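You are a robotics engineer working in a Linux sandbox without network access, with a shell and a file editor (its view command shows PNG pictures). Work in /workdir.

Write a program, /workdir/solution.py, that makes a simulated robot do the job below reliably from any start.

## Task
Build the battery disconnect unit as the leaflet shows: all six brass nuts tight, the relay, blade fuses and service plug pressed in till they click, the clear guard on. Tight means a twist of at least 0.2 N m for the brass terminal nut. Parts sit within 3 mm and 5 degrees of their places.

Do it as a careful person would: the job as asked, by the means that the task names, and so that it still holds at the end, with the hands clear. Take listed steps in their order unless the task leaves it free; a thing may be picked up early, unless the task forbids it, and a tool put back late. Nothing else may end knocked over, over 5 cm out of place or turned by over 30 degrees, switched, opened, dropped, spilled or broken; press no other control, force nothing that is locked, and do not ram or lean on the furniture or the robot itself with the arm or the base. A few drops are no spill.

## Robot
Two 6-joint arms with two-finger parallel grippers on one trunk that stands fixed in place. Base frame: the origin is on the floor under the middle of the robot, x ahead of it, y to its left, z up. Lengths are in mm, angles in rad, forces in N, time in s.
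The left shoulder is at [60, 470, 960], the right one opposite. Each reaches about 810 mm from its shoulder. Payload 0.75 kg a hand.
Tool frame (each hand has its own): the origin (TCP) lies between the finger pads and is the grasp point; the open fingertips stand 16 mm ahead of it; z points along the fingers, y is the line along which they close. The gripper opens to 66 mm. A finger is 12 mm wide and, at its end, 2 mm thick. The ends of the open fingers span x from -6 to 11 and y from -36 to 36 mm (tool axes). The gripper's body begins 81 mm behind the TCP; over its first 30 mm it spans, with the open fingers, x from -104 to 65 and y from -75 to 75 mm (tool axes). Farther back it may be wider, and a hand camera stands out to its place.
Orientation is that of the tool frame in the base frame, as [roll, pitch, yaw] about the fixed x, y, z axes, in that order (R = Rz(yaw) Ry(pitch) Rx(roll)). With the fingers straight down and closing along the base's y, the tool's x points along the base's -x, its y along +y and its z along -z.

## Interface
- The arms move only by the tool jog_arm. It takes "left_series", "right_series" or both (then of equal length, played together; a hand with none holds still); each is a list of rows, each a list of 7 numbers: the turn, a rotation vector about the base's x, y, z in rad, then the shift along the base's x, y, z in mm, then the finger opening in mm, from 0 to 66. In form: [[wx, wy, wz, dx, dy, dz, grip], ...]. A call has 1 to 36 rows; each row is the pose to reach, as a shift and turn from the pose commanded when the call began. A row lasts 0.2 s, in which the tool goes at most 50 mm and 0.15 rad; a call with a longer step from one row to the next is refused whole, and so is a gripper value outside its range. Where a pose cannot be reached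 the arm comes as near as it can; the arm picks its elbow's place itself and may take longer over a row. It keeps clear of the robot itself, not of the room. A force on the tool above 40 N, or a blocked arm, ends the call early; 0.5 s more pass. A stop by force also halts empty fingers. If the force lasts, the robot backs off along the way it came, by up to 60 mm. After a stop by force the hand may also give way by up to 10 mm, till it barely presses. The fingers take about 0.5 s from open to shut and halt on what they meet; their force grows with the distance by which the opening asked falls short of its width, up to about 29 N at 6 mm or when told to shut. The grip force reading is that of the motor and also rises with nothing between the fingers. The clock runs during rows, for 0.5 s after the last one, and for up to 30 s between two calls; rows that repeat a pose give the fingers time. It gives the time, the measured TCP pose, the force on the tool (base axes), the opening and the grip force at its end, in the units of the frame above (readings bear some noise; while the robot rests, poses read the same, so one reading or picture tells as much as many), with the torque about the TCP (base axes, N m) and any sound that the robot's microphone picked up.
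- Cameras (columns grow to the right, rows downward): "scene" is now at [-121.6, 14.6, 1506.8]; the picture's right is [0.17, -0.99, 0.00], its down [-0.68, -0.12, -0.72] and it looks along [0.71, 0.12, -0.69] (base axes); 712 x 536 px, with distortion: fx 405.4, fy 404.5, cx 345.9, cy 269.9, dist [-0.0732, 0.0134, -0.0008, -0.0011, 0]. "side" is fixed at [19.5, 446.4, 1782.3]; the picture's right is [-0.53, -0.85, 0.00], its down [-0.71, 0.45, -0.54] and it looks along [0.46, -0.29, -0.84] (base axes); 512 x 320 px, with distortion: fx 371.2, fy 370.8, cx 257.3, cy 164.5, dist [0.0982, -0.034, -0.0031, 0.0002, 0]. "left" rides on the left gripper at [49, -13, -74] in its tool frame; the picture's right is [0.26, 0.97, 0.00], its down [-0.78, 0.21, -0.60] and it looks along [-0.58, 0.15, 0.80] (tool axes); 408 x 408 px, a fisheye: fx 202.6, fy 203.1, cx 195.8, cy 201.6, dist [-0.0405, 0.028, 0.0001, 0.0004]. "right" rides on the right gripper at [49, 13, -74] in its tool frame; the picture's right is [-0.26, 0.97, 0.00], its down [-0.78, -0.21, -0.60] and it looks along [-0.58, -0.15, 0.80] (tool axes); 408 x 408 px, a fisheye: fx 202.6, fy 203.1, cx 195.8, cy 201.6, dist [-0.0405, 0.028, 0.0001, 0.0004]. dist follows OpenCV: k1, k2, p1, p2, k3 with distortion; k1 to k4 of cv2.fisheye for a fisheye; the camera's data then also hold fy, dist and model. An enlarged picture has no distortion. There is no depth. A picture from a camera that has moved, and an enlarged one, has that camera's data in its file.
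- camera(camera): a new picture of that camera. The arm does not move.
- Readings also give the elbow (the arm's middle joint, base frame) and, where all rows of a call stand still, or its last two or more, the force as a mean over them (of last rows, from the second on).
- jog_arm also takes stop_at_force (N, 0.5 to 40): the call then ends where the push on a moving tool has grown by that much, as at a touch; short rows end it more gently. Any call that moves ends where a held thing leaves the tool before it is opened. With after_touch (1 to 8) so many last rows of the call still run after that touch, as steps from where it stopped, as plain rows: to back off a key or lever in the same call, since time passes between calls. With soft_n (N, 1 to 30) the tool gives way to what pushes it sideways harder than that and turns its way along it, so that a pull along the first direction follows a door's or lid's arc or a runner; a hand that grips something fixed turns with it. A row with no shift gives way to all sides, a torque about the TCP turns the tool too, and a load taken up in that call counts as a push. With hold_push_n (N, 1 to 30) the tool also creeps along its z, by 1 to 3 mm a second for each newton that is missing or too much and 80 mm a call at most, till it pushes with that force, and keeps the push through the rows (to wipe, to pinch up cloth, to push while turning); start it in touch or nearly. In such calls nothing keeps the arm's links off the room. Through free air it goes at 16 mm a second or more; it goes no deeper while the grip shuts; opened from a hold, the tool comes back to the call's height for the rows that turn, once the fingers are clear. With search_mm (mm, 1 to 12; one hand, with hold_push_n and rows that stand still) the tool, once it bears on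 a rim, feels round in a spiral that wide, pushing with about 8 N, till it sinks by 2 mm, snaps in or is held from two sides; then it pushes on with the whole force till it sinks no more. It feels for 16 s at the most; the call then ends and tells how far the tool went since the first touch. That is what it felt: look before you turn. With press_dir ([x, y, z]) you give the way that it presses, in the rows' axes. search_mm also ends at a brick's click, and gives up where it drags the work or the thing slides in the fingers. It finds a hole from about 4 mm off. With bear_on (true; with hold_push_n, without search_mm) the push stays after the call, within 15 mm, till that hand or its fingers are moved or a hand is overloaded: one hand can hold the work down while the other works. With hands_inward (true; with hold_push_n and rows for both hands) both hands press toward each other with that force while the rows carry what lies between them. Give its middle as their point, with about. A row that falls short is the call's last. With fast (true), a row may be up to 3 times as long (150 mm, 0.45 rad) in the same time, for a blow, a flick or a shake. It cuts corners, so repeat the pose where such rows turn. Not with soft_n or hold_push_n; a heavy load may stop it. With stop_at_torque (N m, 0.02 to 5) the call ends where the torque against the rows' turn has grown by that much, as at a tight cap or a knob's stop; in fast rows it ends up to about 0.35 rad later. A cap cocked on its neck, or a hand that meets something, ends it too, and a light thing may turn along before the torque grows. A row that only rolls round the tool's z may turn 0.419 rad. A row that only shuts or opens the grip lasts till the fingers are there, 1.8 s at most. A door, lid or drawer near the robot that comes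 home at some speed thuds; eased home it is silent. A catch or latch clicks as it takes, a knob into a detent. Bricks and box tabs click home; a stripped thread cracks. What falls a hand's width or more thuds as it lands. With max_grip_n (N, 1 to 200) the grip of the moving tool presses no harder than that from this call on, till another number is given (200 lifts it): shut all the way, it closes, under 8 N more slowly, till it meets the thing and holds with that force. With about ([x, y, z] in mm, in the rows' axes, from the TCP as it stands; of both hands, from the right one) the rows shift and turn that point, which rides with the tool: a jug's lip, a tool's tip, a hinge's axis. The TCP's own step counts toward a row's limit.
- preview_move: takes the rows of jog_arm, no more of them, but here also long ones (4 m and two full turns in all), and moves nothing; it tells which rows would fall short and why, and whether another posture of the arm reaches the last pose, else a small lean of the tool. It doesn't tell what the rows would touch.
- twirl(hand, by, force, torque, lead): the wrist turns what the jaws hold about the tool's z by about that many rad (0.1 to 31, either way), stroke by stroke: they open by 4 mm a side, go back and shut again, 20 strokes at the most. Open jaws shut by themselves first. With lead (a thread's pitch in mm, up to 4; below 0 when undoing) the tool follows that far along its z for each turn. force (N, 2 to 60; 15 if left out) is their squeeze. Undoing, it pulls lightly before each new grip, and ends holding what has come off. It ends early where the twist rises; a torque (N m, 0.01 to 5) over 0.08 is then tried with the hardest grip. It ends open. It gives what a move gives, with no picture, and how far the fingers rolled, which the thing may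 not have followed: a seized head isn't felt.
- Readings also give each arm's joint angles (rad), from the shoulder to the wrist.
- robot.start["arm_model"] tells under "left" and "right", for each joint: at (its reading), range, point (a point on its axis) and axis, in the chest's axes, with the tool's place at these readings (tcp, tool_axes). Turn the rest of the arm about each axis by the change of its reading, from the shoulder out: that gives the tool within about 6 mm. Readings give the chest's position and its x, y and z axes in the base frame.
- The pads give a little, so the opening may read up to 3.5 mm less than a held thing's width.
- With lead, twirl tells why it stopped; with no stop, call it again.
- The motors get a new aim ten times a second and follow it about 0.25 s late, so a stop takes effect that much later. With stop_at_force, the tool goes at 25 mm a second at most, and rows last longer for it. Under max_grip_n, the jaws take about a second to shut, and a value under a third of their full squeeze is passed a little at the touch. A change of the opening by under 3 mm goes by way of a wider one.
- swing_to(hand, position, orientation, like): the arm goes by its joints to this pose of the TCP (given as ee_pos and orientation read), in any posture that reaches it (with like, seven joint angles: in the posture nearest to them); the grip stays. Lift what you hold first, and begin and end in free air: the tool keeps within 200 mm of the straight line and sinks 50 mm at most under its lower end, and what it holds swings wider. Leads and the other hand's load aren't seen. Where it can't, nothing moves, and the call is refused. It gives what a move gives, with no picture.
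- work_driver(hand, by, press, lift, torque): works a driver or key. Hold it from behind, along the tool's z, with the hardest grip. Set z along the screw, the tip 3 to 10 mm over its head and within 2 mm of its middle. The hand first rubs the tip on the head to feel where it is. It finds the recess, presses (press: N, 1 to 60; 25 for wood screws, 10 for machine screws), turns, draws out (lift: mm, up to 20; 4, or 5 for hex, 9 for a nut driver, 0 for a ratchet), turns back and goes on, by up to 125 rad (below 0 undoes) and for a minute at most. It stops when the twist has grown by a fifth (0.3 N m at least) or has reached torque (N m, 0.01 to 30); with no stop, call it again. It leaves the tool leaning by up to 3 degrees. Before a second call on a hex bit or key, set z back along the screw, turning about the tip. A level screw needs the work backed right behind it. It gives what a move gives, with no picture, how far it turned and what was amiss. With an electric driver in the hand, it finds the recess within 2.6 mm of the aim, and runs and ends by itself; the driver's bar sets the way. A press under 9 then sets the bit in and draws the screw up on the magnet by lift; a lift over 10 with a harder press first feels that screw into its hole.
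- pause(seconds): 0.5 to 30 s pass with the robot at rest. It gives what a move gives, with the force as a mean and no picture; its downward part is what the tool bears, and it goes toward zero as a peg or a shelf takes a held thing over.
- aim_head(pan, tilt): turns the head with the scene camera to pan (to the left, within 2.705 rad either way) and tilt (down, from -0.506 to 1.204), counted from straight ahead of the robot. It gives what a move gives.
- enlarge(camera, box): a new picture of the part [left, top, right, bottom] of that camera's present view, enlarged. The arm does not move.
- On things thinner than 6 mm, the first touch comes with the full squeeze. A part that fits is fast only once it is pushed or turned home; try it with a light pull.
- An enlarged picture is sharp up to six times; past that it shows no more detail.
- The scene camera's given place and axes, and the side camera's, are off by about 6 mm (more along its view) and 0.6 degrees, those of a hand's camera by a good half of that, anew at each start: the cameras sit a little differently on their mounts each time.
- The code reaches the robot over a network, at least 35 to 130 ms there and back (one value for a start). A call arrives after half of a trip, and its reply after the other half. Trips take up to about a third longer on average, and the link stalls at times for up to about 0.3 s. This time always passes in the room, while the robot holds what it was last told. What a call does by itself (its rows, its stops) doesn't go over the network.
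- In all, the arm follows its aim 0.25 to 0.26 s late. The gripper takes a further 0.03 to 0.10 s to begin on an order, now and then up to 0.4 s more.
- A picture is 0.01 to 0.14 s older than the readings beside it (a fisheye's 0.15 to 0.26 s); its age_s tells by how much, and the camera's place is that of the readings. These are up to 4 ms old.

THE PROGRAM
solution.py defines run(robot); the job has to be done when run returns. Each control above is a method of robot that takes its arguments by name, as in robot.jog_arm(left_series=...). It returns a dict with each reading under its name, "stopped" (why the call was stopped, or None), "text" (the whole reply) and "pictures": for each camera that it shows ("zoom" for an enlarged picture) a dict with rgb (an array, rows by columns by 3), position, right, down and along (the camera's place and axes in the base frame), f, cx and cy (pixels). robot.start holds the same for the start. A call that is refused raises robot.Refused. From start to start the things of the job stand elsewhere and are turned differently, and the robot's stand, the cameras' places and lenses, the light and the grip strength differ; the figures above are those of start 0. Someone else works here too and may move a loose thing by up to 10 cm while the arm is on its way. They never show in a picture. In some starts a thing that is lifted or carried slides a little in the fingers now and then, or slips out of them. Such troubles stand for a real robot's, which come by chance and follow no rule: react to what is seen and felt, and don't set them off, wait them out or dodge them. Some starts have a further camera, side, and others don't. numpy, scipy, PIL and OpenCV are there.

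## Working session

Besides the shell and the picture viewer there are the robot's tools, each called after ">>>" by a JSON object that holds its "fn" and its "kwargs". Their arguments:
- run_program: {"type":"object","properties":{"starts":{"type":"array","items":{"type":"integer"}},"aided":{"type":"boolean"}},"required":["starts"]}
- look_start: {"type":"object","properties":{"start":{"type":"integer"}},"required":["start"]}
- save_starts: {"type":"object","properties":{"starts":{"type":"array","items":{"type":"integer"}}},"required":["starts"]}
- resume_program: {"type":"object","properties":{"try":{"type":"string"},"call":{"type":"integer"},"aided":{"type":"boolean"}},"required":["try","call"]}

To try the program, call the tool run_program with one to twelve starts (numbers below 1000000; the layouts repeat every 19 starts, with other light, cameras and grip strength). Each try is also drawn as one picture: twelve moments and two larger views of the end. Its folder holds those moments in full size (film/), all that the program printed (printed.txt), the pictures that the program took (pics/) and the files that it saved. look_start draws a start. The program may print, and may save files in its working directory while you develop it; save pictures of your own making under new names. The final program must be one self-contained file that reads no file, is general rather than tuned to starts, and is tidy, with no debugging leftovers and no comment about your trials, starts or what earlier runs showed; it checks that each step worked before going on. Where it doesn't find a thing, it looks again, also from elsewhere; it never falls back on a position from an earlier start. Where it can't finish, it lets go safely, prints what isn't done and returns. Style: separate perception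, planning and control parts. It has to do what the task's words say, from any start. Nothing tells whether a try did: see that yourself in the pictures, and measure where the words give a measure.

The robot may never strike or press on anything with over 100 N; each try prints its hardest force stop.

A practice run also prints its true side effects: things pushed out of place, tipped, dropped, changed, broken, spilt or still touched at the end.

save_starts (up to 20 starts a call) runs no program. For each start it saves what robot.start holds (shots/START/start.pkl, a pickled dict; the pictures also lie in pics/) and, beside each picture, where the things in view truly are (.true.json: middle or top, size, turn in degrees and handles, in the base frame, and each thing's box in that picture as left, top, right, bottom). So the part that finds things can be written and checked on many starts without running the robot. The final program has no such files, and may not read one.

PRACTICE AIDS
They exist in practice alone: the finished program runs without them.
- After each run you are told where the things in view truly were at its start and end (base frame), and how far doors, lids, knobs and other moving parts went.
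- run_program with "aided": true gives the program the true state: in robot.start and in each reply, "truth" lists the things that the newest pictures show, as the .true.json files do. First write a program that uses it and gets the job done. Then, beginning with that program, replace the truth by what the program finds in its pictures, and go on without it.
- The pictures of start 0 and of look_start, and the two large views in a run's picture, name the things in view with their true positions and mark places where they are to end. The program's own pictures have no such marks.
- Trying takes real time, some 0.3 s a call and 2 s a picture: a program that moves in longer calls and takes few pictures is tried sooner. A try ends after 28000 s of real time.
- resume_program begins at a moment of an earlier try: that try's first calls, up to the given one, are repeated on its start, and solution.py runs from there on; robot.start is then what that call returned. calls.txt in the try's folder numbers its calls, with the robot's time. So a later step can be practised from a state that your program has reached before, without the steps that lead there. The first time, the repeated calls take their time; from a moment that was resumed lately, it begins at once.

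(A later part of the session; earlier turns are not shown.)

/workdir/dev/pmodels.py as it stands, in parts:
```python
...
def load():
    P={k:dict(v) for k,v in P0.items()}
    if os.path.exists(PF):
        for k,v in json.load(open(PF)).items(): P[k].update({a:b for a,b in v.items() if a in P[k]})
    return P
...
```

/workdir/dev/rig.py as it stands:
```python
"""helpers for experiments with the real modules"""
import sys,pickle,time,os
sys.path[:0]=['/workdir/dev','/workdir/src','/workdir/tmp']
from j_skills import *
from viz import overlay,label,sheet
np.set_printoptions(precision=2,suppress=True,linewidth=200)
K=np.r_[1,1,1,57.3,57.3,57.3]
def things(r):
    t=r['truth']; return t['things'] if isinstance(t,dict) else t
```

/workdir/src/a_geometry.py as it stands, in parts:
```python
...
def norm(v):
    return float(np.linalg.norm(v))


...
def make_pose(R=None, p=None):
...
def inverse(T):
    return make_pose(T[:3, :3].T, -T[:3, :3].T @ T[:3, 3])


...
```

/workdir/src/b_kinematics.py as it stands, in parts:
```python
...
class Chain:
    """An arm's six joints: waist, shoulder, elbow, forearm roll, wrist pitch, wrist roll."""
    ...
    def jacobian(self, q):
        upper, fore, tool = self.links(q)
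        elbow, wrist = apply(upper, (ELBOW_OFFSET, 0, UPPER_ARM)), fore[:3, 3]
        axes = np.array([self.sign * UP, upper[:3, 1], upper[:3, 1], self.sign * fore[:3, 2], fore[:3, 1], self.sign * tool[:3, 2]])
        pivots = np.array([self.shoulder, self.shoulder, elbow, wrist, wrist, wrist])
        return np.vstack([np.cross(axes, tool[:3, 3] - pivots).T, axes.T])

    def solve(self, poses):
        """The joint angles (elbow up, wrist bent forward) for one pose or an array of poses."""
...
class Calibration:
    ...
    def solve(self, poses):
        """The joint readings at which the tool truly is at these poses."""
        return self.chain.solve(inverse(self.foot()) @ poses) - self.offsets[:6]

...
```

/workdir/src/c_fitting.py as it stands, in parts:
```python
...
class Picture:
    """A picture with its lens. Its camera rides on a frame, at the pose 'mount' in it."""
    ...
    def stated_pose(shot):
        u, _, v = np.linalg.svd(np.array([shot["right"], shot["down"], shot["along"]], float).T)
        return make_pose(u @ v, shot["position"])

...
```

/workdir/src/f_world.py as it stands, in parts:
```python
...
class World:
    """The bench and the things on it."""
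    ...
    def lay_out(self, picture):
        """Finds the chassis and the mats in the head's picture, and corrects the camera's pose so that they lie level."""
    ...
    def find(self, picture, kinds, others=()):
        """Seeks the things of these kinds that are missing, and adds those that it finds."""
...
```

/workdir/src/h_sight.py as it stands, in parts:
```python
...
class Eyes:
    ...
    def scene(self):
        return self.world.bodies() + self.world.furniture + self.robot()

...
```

>>> {"fn": "run_program", "kwargs": {"starts": [0,1,2,3,4,5,6,7,8,9,10,11], "aided": true}}

```text
start 0: the program ran to its end; ended at 126 s after 80 calls; force stops 0; side effects: none; picture: runs/011_start0/film.png
truly, at the start (base frame, mm): disconnect unit chassis middle [588.0, 76.0, 778.0], turned -88.0 degrees; contactor middle [703.0, -162.0, 773.0], turned -90.0 degrees; contactor middle [703.0, -298.0, 773.0], turned -90.0 degrees; main fuse middle [566.0, -408.0, 753.0], turned 20.0 degrees; current sensor middle [628.0, -298.0, 768.0], turned -90.0 degrees; barrier plate middle [569.0, 380.0, 780.0], turned -90.0 degrees; precharge resistor middle [428.0, -198.0, 757.0], turned -83.0 degrees; clear touch guard middle [676.0, 380.0, 795.0], turned -90.0 degrees; brass terminal nut middle [553.0, 530.0, 751.0], turned -11.0 degrees; brass terminal nut middle [473.0, 260.0, 756.0], turned 155.0 degrees; brass terminal nut middle [412.0, 151.0, 748.0], turned -79.0 degrees; brass terminal nut middle [466.0, 530.0, 749.0], turned -82.0 degrees; brass terminal nut middle [398.0, 313.0, 748.0], turned 39.0 degrees; brass terminal nut middle [417.0, 553.0, 748.0], turned -175.0 degrees; precharge relay middle [764.0, -340.0, 758.0], turned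 -170.0 degrees; yellow blade fuse middle [421.0, -279.0, 752.0], turned 0.0 degrees
truly, at the end (base frame, mm): disconnect unit chassis middle [588.0, 76.0, 778.0], turned -88.0 degrees; contactor middle [703.0, -162.0, 773.0], turned -90.0 degrees; contactor middle [703.0, -298.0, 773.0], turned -90.0 degrees; main fuse middle [566.0, -408.0, 753.0], turned 20.0 degrees; current sensor middle [628.0, -298.0, 768.0], turned -90.0 degrees; barrier plate middle [569.0, 380.0, 780.0], turned -90.0 degrees; precharge resistor middle [428.0, -198.0, 757.0], turned -83.0 degrees; clear touch guard middle [676.0, 380.0, 795.0], turned -90.0 degrees; brass terminal nut middle [553.0, 530.0, 751.0], turned -11.0 degrees; brass terminal nut middle [473.0, 260.0, 756.0], turned 155.0 degrees; brass terminal nut middle [412.0, 151.0, 748.0], turned -79.0 degrees; brass terminal nut middle [466.0, 530.0, 749.0], turned -82.0 degrees; brass terminal nut middle [398.0, 313.0, 748.0], turned 39.0 degrees; brass terminal nut middle [417.0, 553.0, 748.0], turned -175.0 degrees; precharge relay middle [764.0, -340.0, 758.0], turned -170.0 degrees; yellow blade fuse middle [421.0, -279.0, 752.0], turned 0.0 degrees
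missing [] 15
left q [0.54 0.49 0.52 0.47 0.53 0.48 0.49 0.53 0.55] rms [0.33 0.45 0.21 0.07 0.06 0.03] joints [-0.05 -0.46 -0.19 -0.24  0.84  5.76] 21 78.0
right q [0.52 0.52 0.55 0.5  0.57 0.56 0.51 0.53 0.55] rms [0.2  0.14 0.17 0.05 0.06 0.04] joints [ 0.18  0.17 -0.66 -0.6   0.05  7.42] 24 126.3

start 1: the program ran to its end; ended at 136 s after 74 calls; force stops 0; side effects: none; picture: runs/011_start1/film.png
truly, at the start (base frame, mm): disconnect unit chassis middle [553.0, 25.0, 778.0], turned -90.0 degrees; contactor middle [676.0, -234.0, 773.0], turned 5.0 degrees; contactor middle [719.0, -348.0, 770.0], turned -47.0 degrees; main fuse middle [578.0, -212.0, 764.0], turned -90.0 degrees; current sensor middle [551.0, -433.0, 756.0], turned -21.0 degrees; barrier plate middle [519.0, 330.0, 780.0], turned -90.0 degrees; precharge resistor middle [376.0, -33.0, 749.0], turned -5.0 degrees; clear touch guard middle [626.0, 330.0, 795.0], turned -90.0 degrees; brass terminal nut middle [388.0, 321.0, 756.0], turned -89.0 degrees; brass terminal nut middle [407.0, 451.0, 756.0], turned -44.0 degrees; brass terminal nut middle [404.0, 45.0, 748.0], turned 108.0 degrees; brass terminal nut middle [469.0, 211.0, 756.0], turned -11.0 degrees; brass terminal nut middle [374.0, 124.0, 748.0], turned 178.0 degrees; brass terminal nut middle [342.0, 177.0, 748.0], turned -172.0 degrees; precharge relay middle [363.0, -357.0, 758.0], turned 112.0 degrees; yellow blade fuse middle [521.0, -185.0, 752.0], turned -170.0 degrees
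truly, at the end (base frame, mm): disconnect unit chassis middle [553.0, 25.0, 778.0], turned -90.0 degrees; contactor middle [676.0, -234.0, 773.0], turned 5.0 degrees; contactor middle [719.0, -348.0, 770.0], turned -47.0 degrees; main fuse middle [578.0, -212.0, 764.0], turned -90.0 degrees; current sensor middle [551.0, -433.0, 756.0], turned -21.0 degrees; barrier plate middle [519.0, 330.0, 780.0], turned -90.0 degrees; precharge resistor middle [376.0, -33.0, 749.0], turned -5.0 degrees; clear touch guard middle [626.0, 330.0, 795.0], turned -90.0 degrees; brass terminal nut middle [388.0, 321.0, 756.0], turned -89.0 degrees; brass terminal nut middle [407.0, 451.0, 756.0], turned -44.0 degrees; brass terminal nut middle [404.0, 45.0, 748.0], turned 108.0 degrees; brass terminal nut middle [469.0, 211.0, 756.0], turned -11.0 degrees; brass terminal nut middle [374.0, 124.0, 748.0], turned 178.0 degrees; brass terminal nut middle [342.0, 177.0, 748.0], turned -172.0 degrees; precharge relay middle [363.0, -357.0, 758.0], turned 112.0 degrees; yellow blade fuse middle [521.0, -185.0, 752.0], turned -170.0 degrees
missing [] 14
left q [0.52 0.47 0.54 0.49 0.5  0.52 0.49 0.51 0.52] rms [0.31 0.24 0.51 0.08 0.07 0.04] joints [-0.52  0.2  -0.32  1.82 -1.75 -1.48] 18 82.0
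right q [0.51 0.5  0.56 0.52 0.49 0.46 0.54 0.54 0.51] rms [0.36 0.21 0.15 0.07 0.06 0.04] joints [ 0.52  0.04 -0.3  -1.98  1.3  -4.76] 21 136.2

start 2: the program ran to its end; ended at 122 s after 80 calls; force stops 0; side effects: none; picture: runs/011_start2/film.png
truly, at the start (base frame, mm): disconnect unit chassis middle [510.0, 15.0, 778.0], turned -92.0 degrees; contactor middle [603.0, -212.0, 773.0], turned -90.0 degrees; contactor middle [616.0, -401.0, 773.0], turned 73.0 degrees; main fuse middle [702.0, -281.0, 753.0], turned 160.0 degrees; current sensor middle [528.0, -348.0, 768.0], turned -90.0 degrees; barrier plate middle [469.0, 330.0, 780.0], turned -90.0 degrees; precharge resistor middle [441.0, -486.0, 749.0], turned -177.0 degrees; clear touch guard middle [576.0, 330.0, 795.0], turned -90.0 degrees; brass terminal nut middle [437.0, 485.0, 752.0], turned 175.0 degrees; brass terminal nut middle [346.0, 329.0, 756.0], turned -54.0 degrees; brass terminal nut middle [298.0, 158.0, 748.0], turned 90.0 degrees; brass terminal nut middle [358.0, 441.0, 756.0], turned -45.0 degrees; brass terminal nut middle [307.0, 264.0, 748.0], turned -117.0 degrees; brass terminal nut middle [341.0, 57.0, 748.0], turned 94.0 degrees; precharge relay middle [345.0, -315.0, 766.0], turned -125.0 degrees; yellow blade fuse middle [364.0, -411.0, 752.0], turned -99.0 degrees
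truly, at the end (base frame, mm): disconnect unit chassis middle [510.0, 15.0, 778.0], turned -92.0 degrees; contactor middle [603.0, -212.0, 773.0], turned -90.0 degrees; contactor middle [616.0, -401.0, 773.0], turned 73.0 degrees; main fuse middle [702.0, -281.0, 753.0], turned 160.0 degrees; current sensor middle [528.0, -348.0, 768.0], turned -90.0 degrees; barrier plate middle [469.0, 330.0, 780.0], turned -90.0 degrees; precharge resistor middle [441.0, -486.0, 749.0], turned -177.0 degrees; clear touch guard middle [550.0, 314.0, 795.0], turned -91.0 degrees; brass terminal nut middle [437.0, 485.0, 752.0], turned 175.0 degrees; brass terminal nut middle [346.0, 329.0, 756.0], turned -54.0 degrees; brass terminal nut middle [298.0, 158.0, 748.0], turned 90.0 degrees; brass terminal nut middle [358.0, 441.0, 756.0], turned -45.0 degrees; brass terminal nut middle [307.0, 264.0, 748.0], turned -117.0 degrees; brass terminal nut middle [341.0, 57.0, 748.0], turned 94.0 degrees; precharge relay middle [345.0, -315.0, 766.0], turned -125.0 degrees; yellow blade fuse middle [364.0, -411.0, 752.0], turned -99.0 degrees
missing [] 15
left q [0.57 0.47 0.59 0.56 0.58 0.55 0.61 0.57 0.59] rms [0.33 0.57 0.28 0.11 0.06 0.07] joints [ 0.06 -0.1   0.04 -0.72  1.15 -2.21] 18 74.1
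right q [0.52 0.5  0.49 0.5  0.52 0.58 0.55 0.56 0.55] rms [0.3  0.3  0.42 0.08 0.08 0.05] joints [-0.38 -0.84  0.3   2.19  1.84  0.4 ] 21 122.5

start 3: the program ran to its end; ended at 131 s after 75 calls; force stops 0; side effects: none; picture: runs/011_start3/film.png
truly, at the start (base frame, mm): disconnect unit chassis middle [503.0, -25.0, 778.0], turned -90.0 degrees; contactor middle [531.0, -545.0, 765.0], turned 8.0 degrees; contactor middle [619.0, -373.0, 773.0], turned -65.0 degrees; main fuse middle [561.0, -238.0, 761.0], turned 20.0 degrees; current sensor middle [497.0, -373.0, 761.0], turned -70.0 degrees; barrier plate middle [469.0, 280.0, 780.0], turned -90.0 degrees; precharge resistor middle [303.0, -146.0, 749.0], turned -61.0 degrees; clear touch guard middle [604.0, 347.0, 794.0], turned 94.0 degrees; brass terminal nut middle [598.0, 146.0, 756.0], turned 90.0 degrees; brass terminal nut middle [397.0, 416.0, 756.0], turned 45.0 degrees; brass terminal nut middle [323.0, 75.0, 748.0], turned -105.0 degrees; brass terminal nut middle [313.0, 446.0, 748.0], turned 29.0 degrees; brass terminal nut middle [327.0, 298.0, 756.0], turned -26.0 degrees; brass terminal nut middle [312.0, 246.0, 749.0], turned 100.0 degrees; precharge relay middle [357.0, -39.0, 758.0], turned -113.0 degrees; yellow blade fuse middle [416.0, -489.0, 747.0], turned -93.0 degrees
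truly, at the end (base frame, mm): disconnect unit chassis middle [503.0, -25.0, 778.0], turned -90.0 degrees; contactor middle [531.0, -545.0, 765.0], turned 8.0 degrees; contactor middle [619.0, -373.0, 773.0], turned -65.0 degrees; main fuse middle [561.0, -238.0, 761.0], turned 20.0 degrees; current sensor middle [497.0, -373.0, 761.0], turned -70.0 degrees; barrier plate middle [469.0, 280.0, 780.0], turned -90.0 degrees; precharge resistor middle [303.0, -146.0, 749.0], turned -61.0 degrees; clear touch guard middle [604.0, 347.0, 794.0], turned 94.0 degrees; brass terminal nut middle [598.0, 146.0, 756.0], turned 90.0 degrees; brass terminal nut middle [397.0, 416.0, 756.0], turned 45.0 degrees; brass terminal nut middle [323.0, 75.0, 748.0], turned -105.0 degrees; brass terminal nut middle [313.0, 446.0, 748.0], turned 29.0 degrees; brass terminal nut middle [327.0, 298.0, 756.0], turned -26.0 degrees; brass terminal nut middle [312.0, 246.0, 749.0], turned 100.0 degrees; precharge relay middle [357.0, -39.0, 758.0], turned -113.0 degrees; yellow blade fuse middle [416.0, -489.0, 747.0], turned -93.0 degrees
missing ['nut'] 15
left q [0.53 0.45 0.51 0.48 0.48 0.5  0.53 0.53 0.49] rms [0.26 0.25 0.25 0.09 0.07 0.05] joints [-1.36 -0.01  0.06  3.75 -0.94 -0.58] 18 79.3
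right q [0.51 0.45 0.59 0.51 0.52 0.58 0.51 0.5  0.52 0.52] rms [0.29 0.26 0.36 0.05 0.07 0.06] joints [-0.49 -0.1   0.53  4.79  0.73 -2.13] 22 131.2

start 4: the program ran to its end; ended at 123 s after 74 calls; force stops 0; side effects: none; picture: runs/011_start4/film.png
truly, at the start (base frame, mm): disconnect unit chassis middle [492.0, -28.0, 778.0], turned -90.0 degrees; contactor middle [603.0, -262.0, 773.0], turned -90.0 degrees; contactor middle [705.0, -361.0, 765.0], turned -53.0 degrees; main fuse middle [528.0, -262.0, 764.0], turned -90.0 degrees; current sensor middle [361.0, -455.0, 759.0], turned -179.0 degrees; barrier plate middle [469.0, 280.0, 780.0], turned -90.0 degrees; precharge resistor middle [351.0, -80.0, 749.0], turned 98.0 degrees; clear touch guard middle [656.0, 312.0, 795.0], turned 156.0 degrees; brass terminal nut middle [310.0, 168.0, 749.0], turned 11.0 degrees; brass terminal nut middle [426.0, 182.0, 756.0], turned 160.0 degrees; brass terminal nut middle [294.0, 246.0, 748.0], turned 121.0 degrees; brass terminal nut middle [319.0, 16.0, 748.0], turned 157.0 degrees; brass terminal nut middle [301.0, 335.0, 752.0], turned 92.0 degrees; brass terminal nut middle [523.0, 172.0, 756.0], turned -82.0 degrees; precharge relay middle [373.0, -295.0, 763.0], turned 52.0 degrees; yellow blade fuse middle [532.0, -494.0, 744.0], turned 129.0 degrees
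truly, at the end (base frame, mm): disconnect unit chassis middle [492.0, -28.0, 778.0], turned -90.0 degrees; contactor middle [603.0, -262.0, 773.0], turned -90.0 degrees; contactor middle [705.0, -361.0, 765.0], turned -53.0 degrees; main fuse middle [528.0, -262.0, 764.0], turned -90.0 degrees; current sensor middle [361.0, -455.0, 759.0], turned -179.0 degrees; barrier plate middle [469.0, 280.0, 780.0], turned -90.0 degrees; precharge resistor middle [351.0, -80.0, 749.0], turned 98.0 degrees; clear touch guard middle [656.0, 312.0, 795.0], turned 156.0 degrees; brass terminal nut middle [310.0, 168.0, 749.0], turned 11.0 degrees; brass terminal nut middle [426.0, 182.0, 756.0], turned 160.0 degrees; brass terminal nut middle [294.0, 246.0, 748.0], turned 121.0 degrees; brass terminal nut middle [319.0, 16.0, 748.0], turned 157.0 degrees; brass terminal nut middle [301.0, 335.0, 752.0], turned 92.0 degrees; brass terminal nut middle [523.0, 172.0, 756.0], turned -82.0 degrees; precharge relay middle [373.0, -295.0, 763.0], turned 52.0 degrees; yellow blade fuse middle [532.0, -494.0, 744.0], turned 129.0 degrees
missing ['nut'] 12
left q [0.48 0.44 0.53 0.48 0.47 0.51 0.49 0.44 0.5 ] rms [0.26 0.37 0.43 0.07 0.03 0.06] joints [-0.24  0.    0.23  0.52  2.21  0.28] 18 73.5
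right q [0.52 0.61 0.52 0.5  0.54 0.57 0.57 0.53 0.57] rms [0.36 0.25 0.3  0.05 0.08 0.06] joints [-0.02 -0.47 -0.18  0.7   1.23 -0.4 ] 21 122.9

start 5: the program ran to its end; ended at 125 s after 72 calls; force stops 0; side effects: none; picture: runs/011_start5/film.png
truly, at the start (base frame, mm): disconnect unit chassis middle [553.0, -25.0, 778.0], turned -90.0 degrees; contactor middle [578.0, -536.0, 765.0], turned -145.0 degrees; contactor middle [653.0, -398.0, 773.0], turned -90.0 degrees; main fuse middle [741.0, -410.0, 753.0], turned -84.0 degrees; current sensor middle [398.0, -468.0, 759.0], turned -31.0 degrees; barrier plate middle [519.0, 280.0, 780.0], turned -90.0 degrees; precharge resistor middle [384.0, 20.0, 749.0], turned 146.0 degrees; clear touch guard middle [689.0, 342.0, 795.0], turned -6.0 degrees; brass terminal nut middle [362.0, 287.0, 749.0], turned 106.0 degrees; brass terminal nut middle [356.0, 87.0, 748.0], turned -146.0 degrees; brass terminal nut middle [376.0, 435.0, 752.0], turned 27.0 degrees; brass terminal nut middle [330.0, 160.0, 748.0], turned -45.0 degrees; brass terminal nut middle [467.0, 153.0, 756.0], turned 146.0 degrees; brass terminal nut middle [616.0, 224.0, 756.0], turned 64.0 degrees; precharge relay middle [651.0, -293.0, 766.0], turned -157.0 degrees; yellow blade fuse middle [546.0, -245.0, 752.0], turned -133.0 degrees
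truly, at the end (base frame, mm): disconnect unit chassis middle [553.0, -25.0, 778.0], turned -90.0 degrees; contactor middle [578.0, -536.0, 765.0], turned -145.0 degrees; contactor middle [653.0, -398.0, 773.0], turned -90.0 degrees; main fuse middle [741.0, -410.0, 753.0], turned -84.0 degrees; current sensor middle [398.0, -468.0, 759.0], turned -31.0 degrees; barrier plate middle [519.0, 280.0, 780.0], turned -90.0 degrees; precharge resistor middle [384.0, 20.0, 749.0], turned 146.0 degrees; clear touch guard middle [689.0, 342.0, 795.0], turned -6.0 degrees; brass terminal nut middle [362.0, 287.0, 749.0], turned 106.0 degrees; brass terminal nut middle [356.0, 87.0, 748.0], turned -146.0 degrees; brass terminal nut middle [376.0, 435.0, 752.0], turned 27.0 degrees; brass terminal nut middle [330.0, 160.0, 748.0], turned -45.0 degrees; brass terminal nut middle [467.0, 153.0, 756.0], turned 146.0 degrees; brass terminal nut middle [616.0, 224.0, 756.0], turned 64.0 degrees; precharge relay middle [651.0, -293.0, 766.0], turned -157.0 degrees; yellow blade fuse middle [546.0, -245.0, 752.0], turned -133.0 degrees
missing ['nut'] 12
left q [0.55 0.52 0.48 0.46 0.52 0.54 0.49 0.5  0.54] rms [0.21 0.43 0.18 0.08 0.05 0.05] joints [-0.86 -0.29  0.31  2.62  0.54 -1.41] 15 75.8
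right q [0.54 0.52 0.52 0.5  0.54 0.59 0.55 0.56 0.57] rms [0.44 0.2  0.27 0.06 0.08 0.06] joints [ 0.39 -0.58 -0.36 -0.81  0.72 -0.47] 19 124.9

start 6: the program ran to its end; ended at 121 s after 72 calls; force stops 0; side effects: none; picture: runs/011_start6/film.png
truly, at the start (base frame, mm): disconnect unit chassis middle [499.0, 23.0, 778.0], turned -94.0 degrees; contactor middle [603.0, -212.0, 773.0], turned -90.0 degrees; contactor middle [646.0, -371.0, 773.0], turned 105.0 degrees; main fuse middle [528.0, -212.0, 764.0], turned -90.0 degrees; current sensor middle [528.0, -348.0, 768.0], turned -90.0 degrees; barrier plate middle [469.0, 330.0, 780.0], turned -90.0 degrees; precharge resistor middle [381.0, -473.0, 749.0], turned 73.0 degrees; clear touch guard middle [627.0, 395.0, 794.0], turned -107.0 degrees; brass terminal nut middle [423.0, 211.0, 756.0], turned 89.0 degrees; brass terminal nut middle [405.0, 264.0, 756.0], turned -102.0 degrees; brass terminal nut middle [313.0, 220.0, 749.0], turned 1.0 degrees; brass terminal nut middle [299.0, 432.0, 748.0], turned 57.0 degrees; brass terminal nut middle [429.0, 340.0, 756.0], turned -108.0 degrees; brass terminal nut middle [341.0, 13.0, 748.0], turned -129.0 degrees; precharge relay middle [372.0, -310.0, 766.0], turned 173.0 degrees; yellow blade fuse middle [434.0, -195.0, 752.0], turned -20.0 degrees
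truly, at the end (base frame, mm): disconnect unit chassis middle [499.0, 23.0, 778.0], turned -94.0 degrees; contactor middle [603.0, -212.0, 773.0], turned -90.0 degrees; contactor middle [646.0, -371.0, 773.0], turned 105.0 degrees; main fuse middle [528.0, -212.0, 764.0], turned -90.0 degrees; current sensor middle [528.0, -348.0, 768.0], turned -90.0 degrees; barrier plate middle [469.0, 330.0, 780.0], turned -90.0 degrees; precharge resistor middle [381.0, -473.0, 749.0], turned 73.0 degrees; clear touch guard middle [627.0, 395.0, 794.0], turned -107.0 degrees; brass terminal nut middle [423.0, 211.0, 756.0], turned 89.0 degrees; brass terminal nut middle [405.0, 264.0, 756.0], turned -102.0 degrees; brass terminal nut middle [313.0, 220.0, 749.0], turned 1.0 degrees; brass terminal nut middle [299.0, 432.0, 748.0], turned 57.0 degrees; brass terminal nut middle [429.0, 340.0, 756.0], turned -108.0 degrees; brass terminal nut middle [341.0, 13.0, 748.0], turned -129.0 degrees; precharge relay middle [372.0, -310.0, 766.0], turned 173.0 degrees; yellow blade fuse middle [434.0, -195.0, 752.0], turned -20.0 degrees
missing [] 14
left q [0.57 0.5  0.57 0.54 0.55 0.53 0.58 0.57 0.56] rms [0.44 0.35 0.27 0.12 0.11 0.08] joints [-0.03 -0.17 -0.32  1.46 -1.76  0.56] 17 74.2
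right q [0.44 0.44 0.46 0.41 0.46 0.48 0.48 0.47 0.54] rms [0.34 0.18 0.31 0.06 0.05 0.04] joints [-0.55 -0.55 -0.61  1.37  0.13 -3.97] 20 120.7

start 7: the program ran to its end; ended at 125 s after 76 calls; force stops 0; side effects: none; picture: runs/011_start7/film.png
truly, at the start (base frame, mm): disconnect unit chassis middle [498.0, 76.0, 778.0], turned -90.0 degrees; contactor middle [603.0, -162.0, 773.0], turned -90.0 degrees; contactor middle [444.0, -358.0, 773.0], turned -76.0 degrees; main fuse middle [633.0, -361.0, 761.0], turned 18.0 degrees; current sensor middle [669.0, -226.0, 755.0], turned -97.0 degrees; barrier plate middle [469.0, 380.0, 780.0], turned -90.0 degrees; precharge resistor middle [342.0, 108.0, 749.0], turned 75.0 degrees; clear touch guard middle [576.0, 380.0, 795.0], turned -90.0 degrees; brass terminal nut middle [329.0, 183.0, 748.0], turned 71.0 degrees; brass terminal nut middle [293.0, 348.0, 748.0], turned 146.0 degrees; brass terminal nut middle [351.0, 320.0, 756.0], turned 117.0 degrees; brass terminal nut middle [389.0, 542.0, 752.0], turned 7.0 degrees; brass terminal nut middle [356.0, 256.0, 756.0], turned -75.0 degrees; brass terminal nut middle [338.0, 416.0, 756.0], turned 61.0 degrees; precharge relay middle [351.0, -12.0, 758.0], turned 72.0 degrees; yellow blade fuse middle [580.0, -252.0, 752.0], turned 170.0 degrees
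truly, at the end (base frame, mm): disconnect unit chassis middle [498.0, 76.0, 778.0], turned -90.0 degrees; contactor middle [603.0, -162.0, 773.0], turned -90.0 degrees; contactor middle [444.0, -358.0, 773.0], turned -76.0 degrees; main fuse middle [633.0, -361.0, 761.0], turned 18.0 degrees; current sensor middle [669.0, -226.0, 755.0], turned -97.0 degrees; barrier plate middle [469.0, 380.0, 780.0], turned -90.0 degrees; precharge resistor middle [342.0, 108.0, 749.0], turned 75.0 degrees; clear touch guard middle [576.0, 380.0, 795.0], turned -90.0 degrees; brass terminal nut middle [329.0, 183.0, 748.0], turned 71.0 degrees; brass terminal nut middle [293.0, 348.0, 748.0], turned 146.0 degrees; brass terminal nut middle [351.0, 320.0, 756.0], turned 117.0 degrees; brass terminal nut middle [389.0, 542.0, 752.0], turned 7.0 degrees; brass terminal nut middle [356.0, 256.0, 756.0], turned -75.0 degrees; brass terminal nut middle [338.0, 416.0, 756.0], turned 61.0 degrees; precharge relay middle [351.0, -12.0, 758.0], turned 72.0 degrees; yellow blade fuse middle [580.0, -252.0, 752.0], turned 170.0 degrees
missing [] 15
left q [0.55 0.56 0.51 0.53 0.5  0.48 0.55 0.54 0.6  0.53] rms [0.41 0.19 0.35 0.05 0.07 0.02] joints [-0.06 -0.14 -0.13  2.65 -0.34 -0.13] 18 76.4
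right q [0.46 0.57 0.53 0.47 0.48 0.51 0.49 0.52 0.49] rms [0.4  0.3  0.27 0.08 0.13 0.04] joints [-0.99  0.34 -0.25  2.05  1.36 -3.13] 21 124.8

start 8: the program crashed; ended at 71 s after 43 calls; force stops 1, the hardest at 40 N; side effects: none; picture: runs/011_start8/film.png
truly, at the start (base frame, mm): disconnect unit chassis middle [577.0, 18.0, 778.0], turned -90.0 degrees; contactor middle [703.0, -212.0, 773.0], turned -90.0 degrees; contactor middle [768.0, -358.0, 770.0], turned -167.0 degrees; main fuse middle [558.0, -452.0, 753.0], turned -165.0 degrees; current sensor middle [628.0, -348.0, 768.0], turned -90.0 degrees; barrier plate middle [569.0, 330.0, 780.0], turned -90.0 degrees; precharge resistor middle [611.0, -208.0, 757.0], turned 141.0 degrees; clear touch guard middle [736.0, 348.0, 795.0], turned 169.0 degrees; brass terminal nut middle [406.0, 255.0, 748.0], turned 142.0 degrees; brass terminal nut middle [397.0, 132.0, 748.0], turned -120.0 degrees; brass terminal nut middle [522.0, 293.0, 756.0], turned 22.0 degrees; brass terminal nut middle [470.0, 194.0, 756.0], turned 19.0 degrees; brass terminal nut middle [424.0, 46.0, 748.0], turned -113.0 degrees; brass terminal nut middle [516.0, 484.0, 752.0], turned 7.0 degrees; precharge relay middle [510.0, -337.0, 766.0], turned 170.0 degrees; yellow blade fuse middle [465.0, -323.0, 752.0], turned -8.0 degrees
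truly, at the end (base frame, mm): disconnect unit chassis middle [577.0, 18.0, 778.0], turned -90.0 degrees; contactor middle [703.0, -212.0, 773.0], turned -90.0 degrees; contactor middle [768.0, -358.0, 770.0], turned -167.0 degrees; main fuse middle [558.0, -452.0, 753.0], turned -165.0 degrees; current sensor middle [628.0, -348.0, 768.0], turned -90.0 degrees; barrier plate middle [569.0, 330.0, 780.0], turned -90.0 degrees; precharge resistor middle [611.0, -208.0, 757.0], turned 141.0 degrees; clear touch guard middle [736.0, 348.0, 795.0], turned 169.0 degrees; brass terminal nut middle [406.0, 255.0, 748.0], turned 142.0 degrees; brass terminal nut middle [397.0, 132.0, 748.0], turned -120.0 degrees; brass terminal nut middle [522.0, 293.0, 756.0], turned 22.0 degrees; brass terminal nut middle [470.0, 194.0, 756.0], turned 19.0 degrees; brass terminal nut middle [424.0, 46.0, 748.0], turned -113.0 degrees; brass terminal nut middle [516.0, 484.0, 752.0], turned 7.0 degrees; precharge relay middle [510.0, -337.0, 766.0], turned 170.0 degrees; yellow blade fuse middle [465.0, -323.0, 752.0], turned -8.0 degrees
missing [] 11
Traceback (most recent call last):
  File "solution.py", line 14, in run
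    w.log=[]; w.calibrate(a); m=a.model.misses()*K
              ~~~~~~~~~~~^^^
  File "/workdir/src/j_skills.py", line 44, in calibrate
    self.travel(arm, lookouts.pop(k), WIDEST)
    ~~~~~~~~~~~^^^^^^^^^^^^^^^^^^^^^^^^^^^^^^
  File "/workdir/src/j_skills.py", line 28, in travel
    arm.glide(self.planner.route(arm, q, arm.width() if held else max(opening, arm.opening), held), 120 if held else 190, opening)
    ~~~~~~~~~^^^^^^^^^^^^^^^^^^^^^^^^^^^^^^^^^^^^^^^^^^^^^^^^^^^^^^^^^^^^^^^^^^^^^^^^^^^^^^^^^^^^^^^^^^^^^^^^^^^^^^^^^^^^^^^^^^^^^
  File "/workdir/src/g_control.py", line 135, in glide
    self.follow(targets + targets[-1:], None if opening is None else [opening] * (len(targets) + 1))
    ~~~~~~~~~~~^^^^^^^^^^^^^^^^^^^^^^^^^^^^^^^^^^^^^^^^^^^^^^^^^^^^^^^^^^^^^^^^^^^^^^^^^^^^^^^^^^^^^
  File "/workdir/src/g_control.py", line 120, in follow
    raise Trouble(f"the {self.side} arm was stopped: {stop}")
g_control.Trouble: the left arm was stopped: stopped in row 3 (left hand): the force on the tool passed its limit at 40 N (the readings are from after the stop); the commanded pose is now the measured one

start 9: the program did not end by itself; ended at 41 s after 31 calls; force stops 0; side effects: none; picture: runs/011_start9/film.png
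truly, at the start (base frame, mm): disconnect unit chassis middle [559.0, 37.0, 778.0], turned -89.0 degrees; contactor middle [653.0, -212.0, 773.0], turned -90.0 degrees; contactor middle [718.0, -348.0, 770.0], turned 87.0 degrees; main fuse middle [475.0, -220.0, 762.0], turned -120.0 degrees; current sensor middle [608.0, -409.0, 759.0], turned -2.0 degrees; barrier plate middle [519.0, 330.0, 780.0], turned -90.0 degrees; precharge resistor middle [382.0, -230.0, 757.0], turned -33.0 degrees; clear touch guard middle [695.0, 367.0, 795.0], turned 161.0 degrees; brass terminal nut middle [460.0, 254.0, 756.0], turned -147.0 degrees; brass terminal nut middle [375.0, 27.0, 748.0], turned -65.0 degrees; brass terminal nut middle [371.0, 176.0, 752.0], turned 46.0 degrees; brass terminal nut middle [453.0, 327.0, 756.0], turned 143.0 degrees; brass terminal nut middle [370.0, 132.0, 748.0], turned -178.0 degrees; brass terminal nut middle [354.0, 241.0, 748.0], turned -74.0 degrees; precharge relay middle [717.0, -229.0, 758.0], turned -23.0 degrees; yellow blade fuse middle [666.0, -328.0, 752.0], turned 162.0 degrees
truly, at the end (base frame, mm): disconnect unit chassis middle [559.0, 37.0, 778.0], turned -89.0 degrees; contactor middle [653.0, -212.0, 773.0], turned -90.0 degrees; contactor middle [718.0, -348.0, 770.0], turned 87.0 degrees; main fuse middle [475.0, -220.0, 762.0], turned -120.0 degrees; current sensor middle [608.0, -409.0, 759.0], turned -2.0 degrees; barrier plate middle [519.0, 330.0, 780.0], turned -90.0 degrees; precharge resistor middle [382.0, -230.0, 757.0], turned -33.0 degrees; clear touch guard middle [695.0, 367.0, 795.0], turned 161.0 degrees; brass terminal nut middle [460.0, 254.0, 756.0], turned -147.0 degrees; brass terminal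 nut middle [375.0, 27.0, 748.0], turned -65.0 degrees; brass terminal nut middle [371.0, 176.0, 752.0], turned 46.0 degrees; brass terminal nut middle [453.0, 327.0, 756.0], turned 143.0 degrees; brass terminal nut middle [370.0, 132.0, 748.0], turned -178.0 degrees; brass terminal nut middle [354.0, 241.0, 748.0], turned -74.0 degrees; precharge relay middle [717.0, -229.0, 758.0], turned -23.0 degrees; yellow blade fuse middle [666.0, -328.0, 752.0], turned 162.0 degrees
missing [] 15

start 10: the program ran to its end; ended at 118 s after 72 calls; force stops 0; side effects: none; picture: runs/011_start10/film.png
truly, at the start (base frame, mm): disconnect unit chassis middle [550.0, 98.0, 778.0], turned 176.0 degrees; contactor middle [729.0, -299.0, 765.0], turned 78.0 degrees; contactor middle [659.0, -339.0, 773.0], turned -87.0 degrees; main fuse middle [603.0, -49.0, 753.0], turned -160.0 degrees; current sensor middle [578.0, -298.0, 768.0], turned -90.0 degrees; barrier plate middle [519.0, 380.0, 780.0], turned -90.0 degrees; precharge resistor middle [458.0, -61.0, 749.0], turned -11.0 degrees; clear touch guard middle [626.0, 380.0, 795.0], turned -90.0 degrees; brass terminal nut middle [374.0, 297.0, 756.0], turned -169.0 degrees; brass terminal nut middle [363.0, 433.0, 749.0], turned -146.0 degrees; brass terminal nut middle [539.0, 542.0, 748.0], turned -14.0 degrees; brass terminal nut middle [483.0, 407.0, 756.0], turned -21.0 degrees; brass terminal nut middle [473.0, 306.0, 756.0], turned -79.0 degrees; brass terminal nut middle [370.0, -38.0, 748.0], turned 169.0 degrees; precharge relay middle [488.0, -388.0, 758.0], turned 118.0 degrees; yellow blade fuse middle [434.0, -141.0, 766.0], turned -134.0 degrees
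truly, at the end (base frame, mm): disconnect unit chassis middle [550.0, 98.0, 778.0], turned 176.0 degrees; contactor middle [729.0, -299.0, 765.0], turned 78.0 degrees; contactor middle [659.0, -339.0, 773.0], turned -87.0 degrees; main fuse middle [603.0, -49.0, 753.0], turned -160.0 degrees; current sensor middle [578.0, -298.0, 768.0], turned -90.0 degrees; barrier plate middle [519.0, 380.0, 780.0], turned -90.0 degrees; precharge resistor middle [458.0, -61.0, 749.0], turned -11.0 degrees; clear touch guard middle [626.0, 380.0, 795.0], turned -90.0 degrees; brass terminal nut middle [374.0, 297.0, 756.0], turned -169.0 degrees; brass terminal nut middle [363.0, 433.0, 749.0], turned -146.0 degrees; brass terminal nut middle [539.0, 542.0, 748.0], turned -14.0 degrees; brass terminal nut middle [483.0, 407.0, 756.0], turned -21.0 degrees; brass terminal nut middle [473.0, 306.0, 756.0], turned -79.0 degrees; brass terminal nut middle [370.0, -38.0, 748.0], turned 169.0 degrees; precharge relay middle [488.0, -388.0, 758.0], turned 118.0 degrees; yellow blade fuse middle [434.0, -141.0, 766.0], turned -134.0 degrees
missing ['nut'] 14
left q [0.55 0.52 0.51 0.5  0.47 0.53 0.51 0.56 0.57] rms [0.56 0.25 0.47 0.08 0.06 0.06] joints [-0.22 -0.56 -0.09  0.75 -1.45 -1.89] 17 69.5
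right q [0.49 0.4  0.55 0.47 0.5  0.46 0.5  0.44 0.5 ] rms [0.44 0.25 0.22 0.06 0.05 0.06] joints [ 0.14 -0.16  0.05 -0.57 -0.97  0.01] 20 117.6

start 11: the program ran to its end; ended at 125 s after 72 calls; force stops 0; side effects: none; picture: runs/011_start11/film.png
truly, at the start (base frame, mm): disconnect unit chassis middle [503.0, 125.0, 778.0], turned -90.0 degrees; contactor middle [603.0, -112.0, 773.0], turned -90.0 degrees; contactor middle [669.0, -314.0, 770.0], turned -171.0 degrees; main fuse middle [333.0, -77.0, 761.0], turned 77.0 degrees; current sensor middle [339.0, -328.0, 756.0], turned -4.0 degrees; barrier plate middle [469.0, 430.0, 780.0], turned -90.0 degrees; precharge resistor middle [415.0, -65.0, 757.0], turned 141.0 degrees; clear touch guard middle [568.0, 495.0, 795.0], turned -96.0 degrees; brass terminal nut middle [371.0, 544.0, 756.0], turned 104.0 degrees; brass terminal nut middle [564.0, 274.0, 752.0], turned 7.0 degrees; brass terminal nut middle [421.0, 561.0, 756.0], turned 162.0 degrees; brass terminal nut middle [308.0, 386.0, 752.0], turned 160.0 degrees; brass terminal nut middle [358.0, 106.0, 748.0], turned 81.0 degrees; brass terminal nut middle [302.0, 213.0, 748.0], turned 152.0 degrees; precharge relay middle [308.0, 26.0, 758.0], turned 26.0 degrees; yellow blade fuse middle [461.0, -375.0, 755.0], turned -20.0 degrees
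truly, at the end (base frame, mm): disconnect unit chassis middle [503.0, 125.0, 778.0], turned -90.0 degrees; contactor middle [603.0, -112.0, 773.0], turned -90.0 degrees; contactor middle [669.0, -314.0, 770.0], turned -171.0 degrees; main fuse middle [333.0, -77.0, 761.0], turned 77.0 degrees; current sensor middle [339.0, -328.0, 756.0], turned -4.0 degrees; barrier plate middle [469.0, 430.0, 780.0], turned -90.0 degrees; precharge resistor middle [415.0, -65.0, 757.0], turned 141.0 degrees; clear touch guard middle [568.0, 495.0, 795.0], turned -96.0 degrees; brass terminal nut middle [371.0, 544.0, 756.0], turned 104.0 degrees; brass terminal nut middle [564.0, 274.0, 752.0], turned 7.0 degrees; brass terminal nut middle [421.0, 561.0, 756.0], turned 162.0 degrees; brass terminal nut middle [308.0, 386.0, 752.0], turned 160.0 degrees; brass terminal nut middle [358.0, 106.0, 748.0], turned 81.0 degrees; brass terminal nut middle [302.0, 213.0, 748.0], turned 152.0 degrees; precharge relay middle [308.0, 26.0, 758.0], turned 26.0 degrees; yellow blade fuse middle [461.0, -375.0, 755.0], turned -20.0 degrees
missing [] 14
left q [0.64 0.54 0.59 0.53 0.57 0.55 0.59 0.59 0.56] rms [0.31 0.4  0.24 0.07 0.06 0.05] joints [-0.65 -0.43 -0.38  2.77  1.44  4.46] 17 76.1
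right q [0.45 0.52 0.51 0.51 0.52 0.57 0.52 0.5  0.51] rms [0.23 0.27 0.21 0.09 0.09 0.05] joints [ 0.09 -0.51 -0.18 -0.47  0.93  1.06] 20 125.3
```

View /workdir/runs/011_start8/film.png

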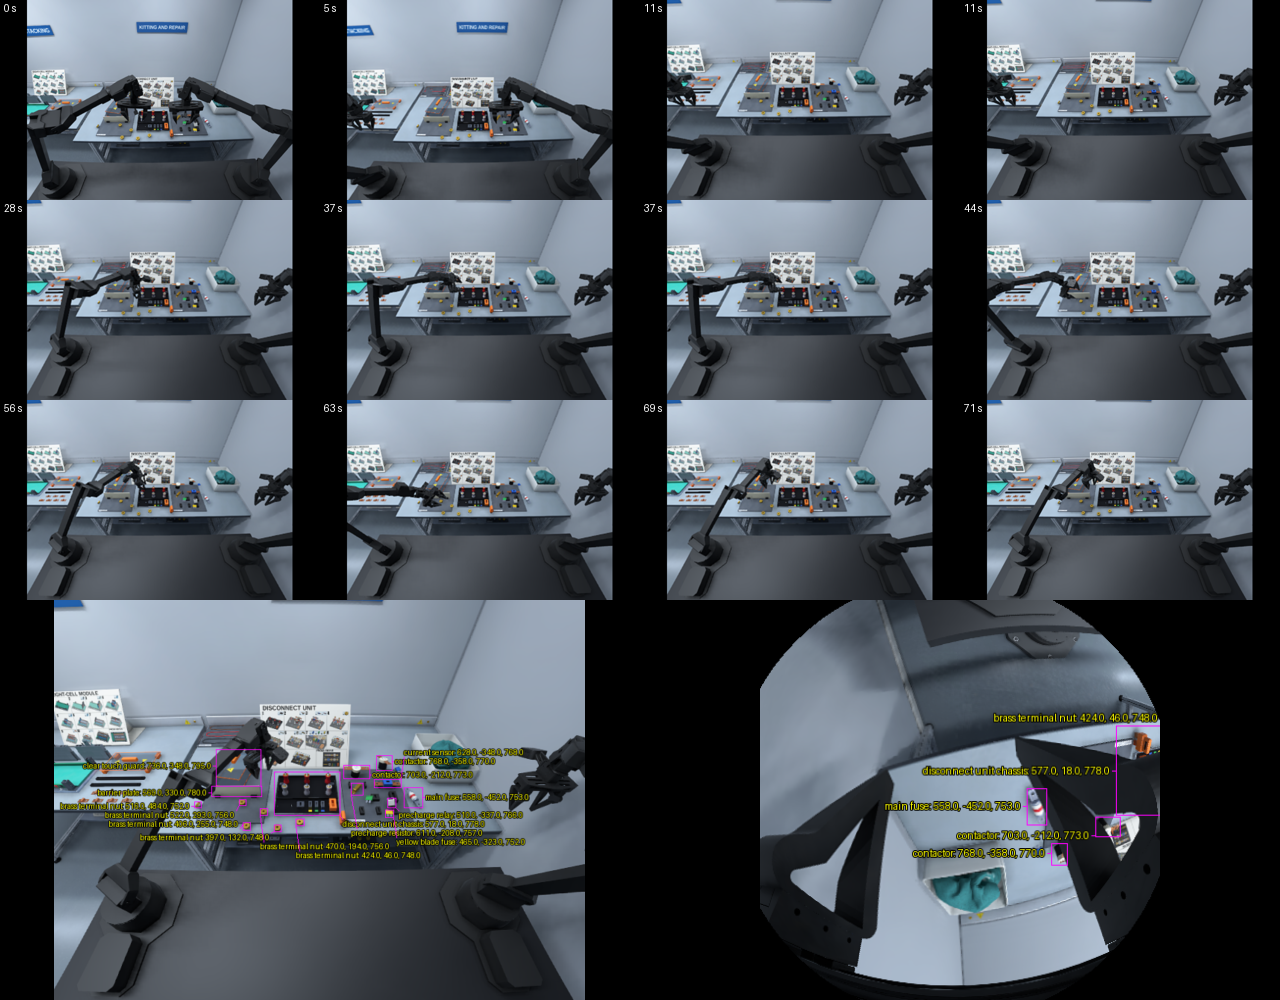

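```bash
cd /workdir; cat > tmp/v5.py <<'E'
from rig import *
import glob,json,resource
for f in ('runs/006_start13/log.pkl','runs/006_start11/log.pkl'):
    L=pickle.load(open(f,'rb'))
    for side in SIDES:
        ch=Chain(side); taus=[]
        for n,k,r,tag in L:
            if n=='jog_arm' and side+'_series' in k:
                T=make_pose(Rotation.from_euler('xyz',r[side+'_orientation']).as_matrix(),r[side+'_ee_pos']); q=ch.solve(T); J=ch.jacobian(q); J[:3]/=1000
                taus.append(J.T@np.r_[r[side+'_ft_force'],r[side+'_ft_torque']])
        taus=np.array(taus); print(side,len(taus),'max',taus.max(0),'min',taus.min(0))
    del L
p=sorted(glob.glob('runs/011_start8/pics/*left.json'))[-1]; d=json.load(open(p)); s0=json.load(open(sorted(glob.glob('runs/011_start8/pics/000_left.json'))[0]))
R=np.array([[0.26,0.966,0],[-0.78,0.21,-0.6],[-0.58,0.15,0.8]]).T; u,_,v=np.linalg.svd(R)
T=Picture.stated_pose(d)@inverse(make_pose(u@v,[49,-13,-74])); ch=Chain('left'); q=ch.solve(T); print(p,q)
def worst(q,fr):
    J=ch.jacobian(q); J[:3]/=1000; A=np.linalg.inv(J.T)[:3]
    return max(norm(A@(np.array(s)*fr)) for s in itertools.product((-1,1),repeat=6))
fr=np.abs(taus).max(0)
print(worst(q,fr))
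for e in (.42,.5,.6,.7,.8,1.0,1.4): print(e,worst(np.array([0,1.1,e,0,1.0,0]),fr))
for w in (.22,.3,.5): print('wrist',w,worst(np.array([0,0.5,1.4,0.5,w,0]),fr))
E
./py tmp/v5.py; cat > tmp/v6.py <<'E'
from rig import *
import resource
rss=lambda: resource.getrusage(resource.RUSAGE_SELF).ru_maxrss//1024
print(rss()); z,th=pickle.load(open('runs/011_start9/scene.pkl','rb')); print(z['rgb'].shape,rss())
pic=Picture(z); w=World(); w.lay_out(pic); print(rss()); w.find(pic,PARTS); print(rss())
E
./py tmp/v6.py
```

```text
left 41 max [3.52 4.48 7.97 0.85 6.68 0.12] min [-2.15 -4.02 -8.3  -0.7  -7.11 -0.13]
right 33 max [1.69 5.4  7.81 0.77 6.68 0.09] min [-3.61 -3.69 -6.61 -0.51 -4.93 -0.1 ]
left 40 max [1.67 3.56 6.67 0.77 5.5  0.12] min [-3.3  -2.36 -5.87 -0.66 -4.36 -0.16]
right 33 max [3.84 4.16 6.87 0.46 5.89 0.12] min [-2.48 -0.27 -5.22 -0.77 -3.8  -0.16]
runs/011_start8/pics/048_left.json [ 0.48  0.99  0.5  -0.    1.66 -1.62]
259.5751284475029
0.42 351.62086565576317
0.5 259.6186916121093
0.6 196.0138973617447
0.7 157.79524355295968
0.8 132.3569109203823
1.0 100.75763551594319
1.4 70.08510472640214
wrist 0.22 74.00594287603035
wrist 0.3 72.28501110238642
wrist 0.5 70.72157765581375
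82
(1193, 3855, 3) 96
514
569
```

```bash
cd /workdir; cat > tmp/v5.py <<'E'
from rig import *
rows=[]
for f in ('runs/006_start13/log.pkl','runs/006_start11/log.pkl'):
    L=pickle.load(open(f,'rb'))
    for side in SIDES:
        ch=Chain(side); taus=[]
        for n,k,r,tag in L:
            if n=='jog_arm' and side+'_series' in k:
                T=make_pose(Rotation.from_euler('xyz',r[side+'_orientation']).as_matrix(),r[side+'_ee_pos']); q=ch.solve(T); J=ch.jacobian(q); J[:3]/=1000
                F=np.array(r[side+'_ft_force']); M=np.array(r[side+'_ft_torque'])
                rows.append(np.r_[q[1],q[2],q[4],norm(F),F,M,J.T@np.r_[F,M],J.T@np.r_[F,-M]])
    del L
rows=np.array(rows); rows=rows[np.argsort(rows[:,1])]
print(rows[:14].round(1)); print(rows[60:66].round(1))
for a in range(0,len(rows),20): print(rows[a:a+20,1].mean().round(2),rows[a:a+20,3].mean().round(1),rows[a:a+20,3].max().round(1))
E
./py tmp/v5.py
```

```text
[[  1.1   0.3   1.6  15.6 -12.5   9.2  -1.   -0.4  -0.2   0.    0.7   0.5   1.7   0.3   2.7  -0.    0.8   1.3   2.5   0.    3.5   0. ]
 [  1.    0.4   1.3  27.4 -20.9  17.4  -3.   -0.1  -0.3   0.    1.6   2.3   4.3   0.1   5.   -0.1   1.7   2.9   4.9   0.3   5.5   0.1]
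 [  0.9   0.4   2.1  27.  -12.   23.5  -5.8  -0.3  -0.1  -0.3  -2.4   1.7   3.7  -0.1   4.2  -0.1  -3.    2.3   4.3  -0.4   5.    0.1]
 [  0.9   0.5   1.7  14.1  -6.6  -7.7  -9.8   0.4  -0.2   0.1  -0.1   5.4   4.1   0.2   1.8  -0.   -0.3   6.3   5.    0.    2.7   0. ]
 [  0.9   0.5   1.6  35.1 -18.6 -28.6  -8.3   0.3  -0.1   0.2  -3.6   3.7   6.5   0.2   6.6  -0.   -4.1   4.4   7.2  -0.    7.4   0. ]
 [  0.9   0.5   1.6  35.8 -26.4 -23.2  -6.8   0.2  -0.4  -0.    0.1   4.6   7.5  -0.    6.7   0.    0.1   5.4   8.3   0.1   7.5  -0. ]
 [  0.9   0.6   1.6   5.    1.    2.5   4.2  -0.2   0.2   0.    0.5  -2.3  -1.5   0.2  -0.3  -0.    0.4  -2.9  -2.1   0.   -0.9   0. ]
 [  0.8   0.6   1.7  32.1 -21.2 -22.4  -8.8   0.2  -0.3  -0.1   1.    4.2   6.8  -0.3   5.9  -0.    1.2   4.9   7.6  -0.1   6.6   0. ]
 [  0.9   0.6   1.6  35.4 -27.5  21.5  -5.7  -0.2  -0.4   0.2   3.5   3.5   6.8  -0.5   6.5  -0.1   3.8   4.4   7.7  -0.2   7.4   0.1]
 [  0.9   0.7   1.5  35.7 -29.6  18.4  -7.5  -0.1  -0.4   0.2   3.2   4.5   7.8  -0.4   6.7  -0.    3.6   5.3   8.6  -0.1   7.5   0. ]
 [  0.8   0.7   1.3  34.7 -18.9  27.8  -8.6  -0.3  -0.3   0.1   0.9   4.2   7.8  -0.1   6.5  -0.    1.    5.    8.6   0.1   7.3   0. ]
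 [  0.8   0.7   1.4  29.8 -15.2 -24.9  -6.3   0.3  -0.1   0.1  -2.    3.6   6.6   0.2   5.6  -0.   -2.3   4.3   7.3  -0.    6.3   0. ]
 [  0.8   0.7   1.6  38.2  24.1 -28.9   6.7   0.3   0.4  -0.    0.1  -4.   -8.3   0.   -7.1  -0.1   0.   -5.   -9.3  -0.2  -8.1   0.1]
 [  0.8   0.7   1.5  36.6  25.9 -24.9   7.    0.2   0.   -0.   -2.1  -3.   -7.4   0.2  -7.1   0.   -2.2  -3.3  -7.8   0.4  -7.5  -0. ]]
[[  0.4   1.2   1.6  19.6 -12.   13.6  -7.5  -0.3  -0.2  -0.   -0.2   2.    5.4  -0.    3.3  -0.   -0.3   2.7   6.1  -0.2   4.    0. ]
 [  0.4   1.2   1.6  16.4  -8.7  11.3  -8.1  -0.4  -0.2  -0.   -0.6   2.4   4.8  -0.1   2.4  -0.   -0.7   3.3   5.7  -0.3   3.3   0. ]
 [  0.7   1.2   1.1  20.2 -18.8  -7.4  -0.2  -0.1  -0.3  -0.2   3.8   0.6   4.5  -0.8   3.6  -0.1   4.3   1.1   5.   -0.5   4.3   0.1]
 [  0.4   1.2   1.2  18.4 -16.1  -7.8  -4.1  -0.1   0.2  -0.1  -0.8   1.8   5.5   0.4   3.9   0.   -0.6   1.3   5.    0.3   3.3  -0. ]
 [  0.3   1.2   1.5  23.  -14.3  15.7  -8.8  -0.3  -0.3  -0.   -0.1   2.2   6.5  -0.    3.9  -0.   -0.2   3.    7.4  -0.1   4.7   0. ]
 [  0.4   1.3   1.1  25.2  19.5 -15.6   3.7   0.2   0.4  -0.1  -0.3  -1.1  -6.6   0.1  -4.5  -0.   -0.4  -2.   -7.4  -0.1  -5.4   0. ]]
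0.61 29.3 38.2
0.91 23.3 32.8
1.13 21.0 27.8
1.27 21.3 25.2
1.53 18.0 21.8
1.75 14.2 18.6
1.87 14.0 17.4
2.06 11.8 15.2
```

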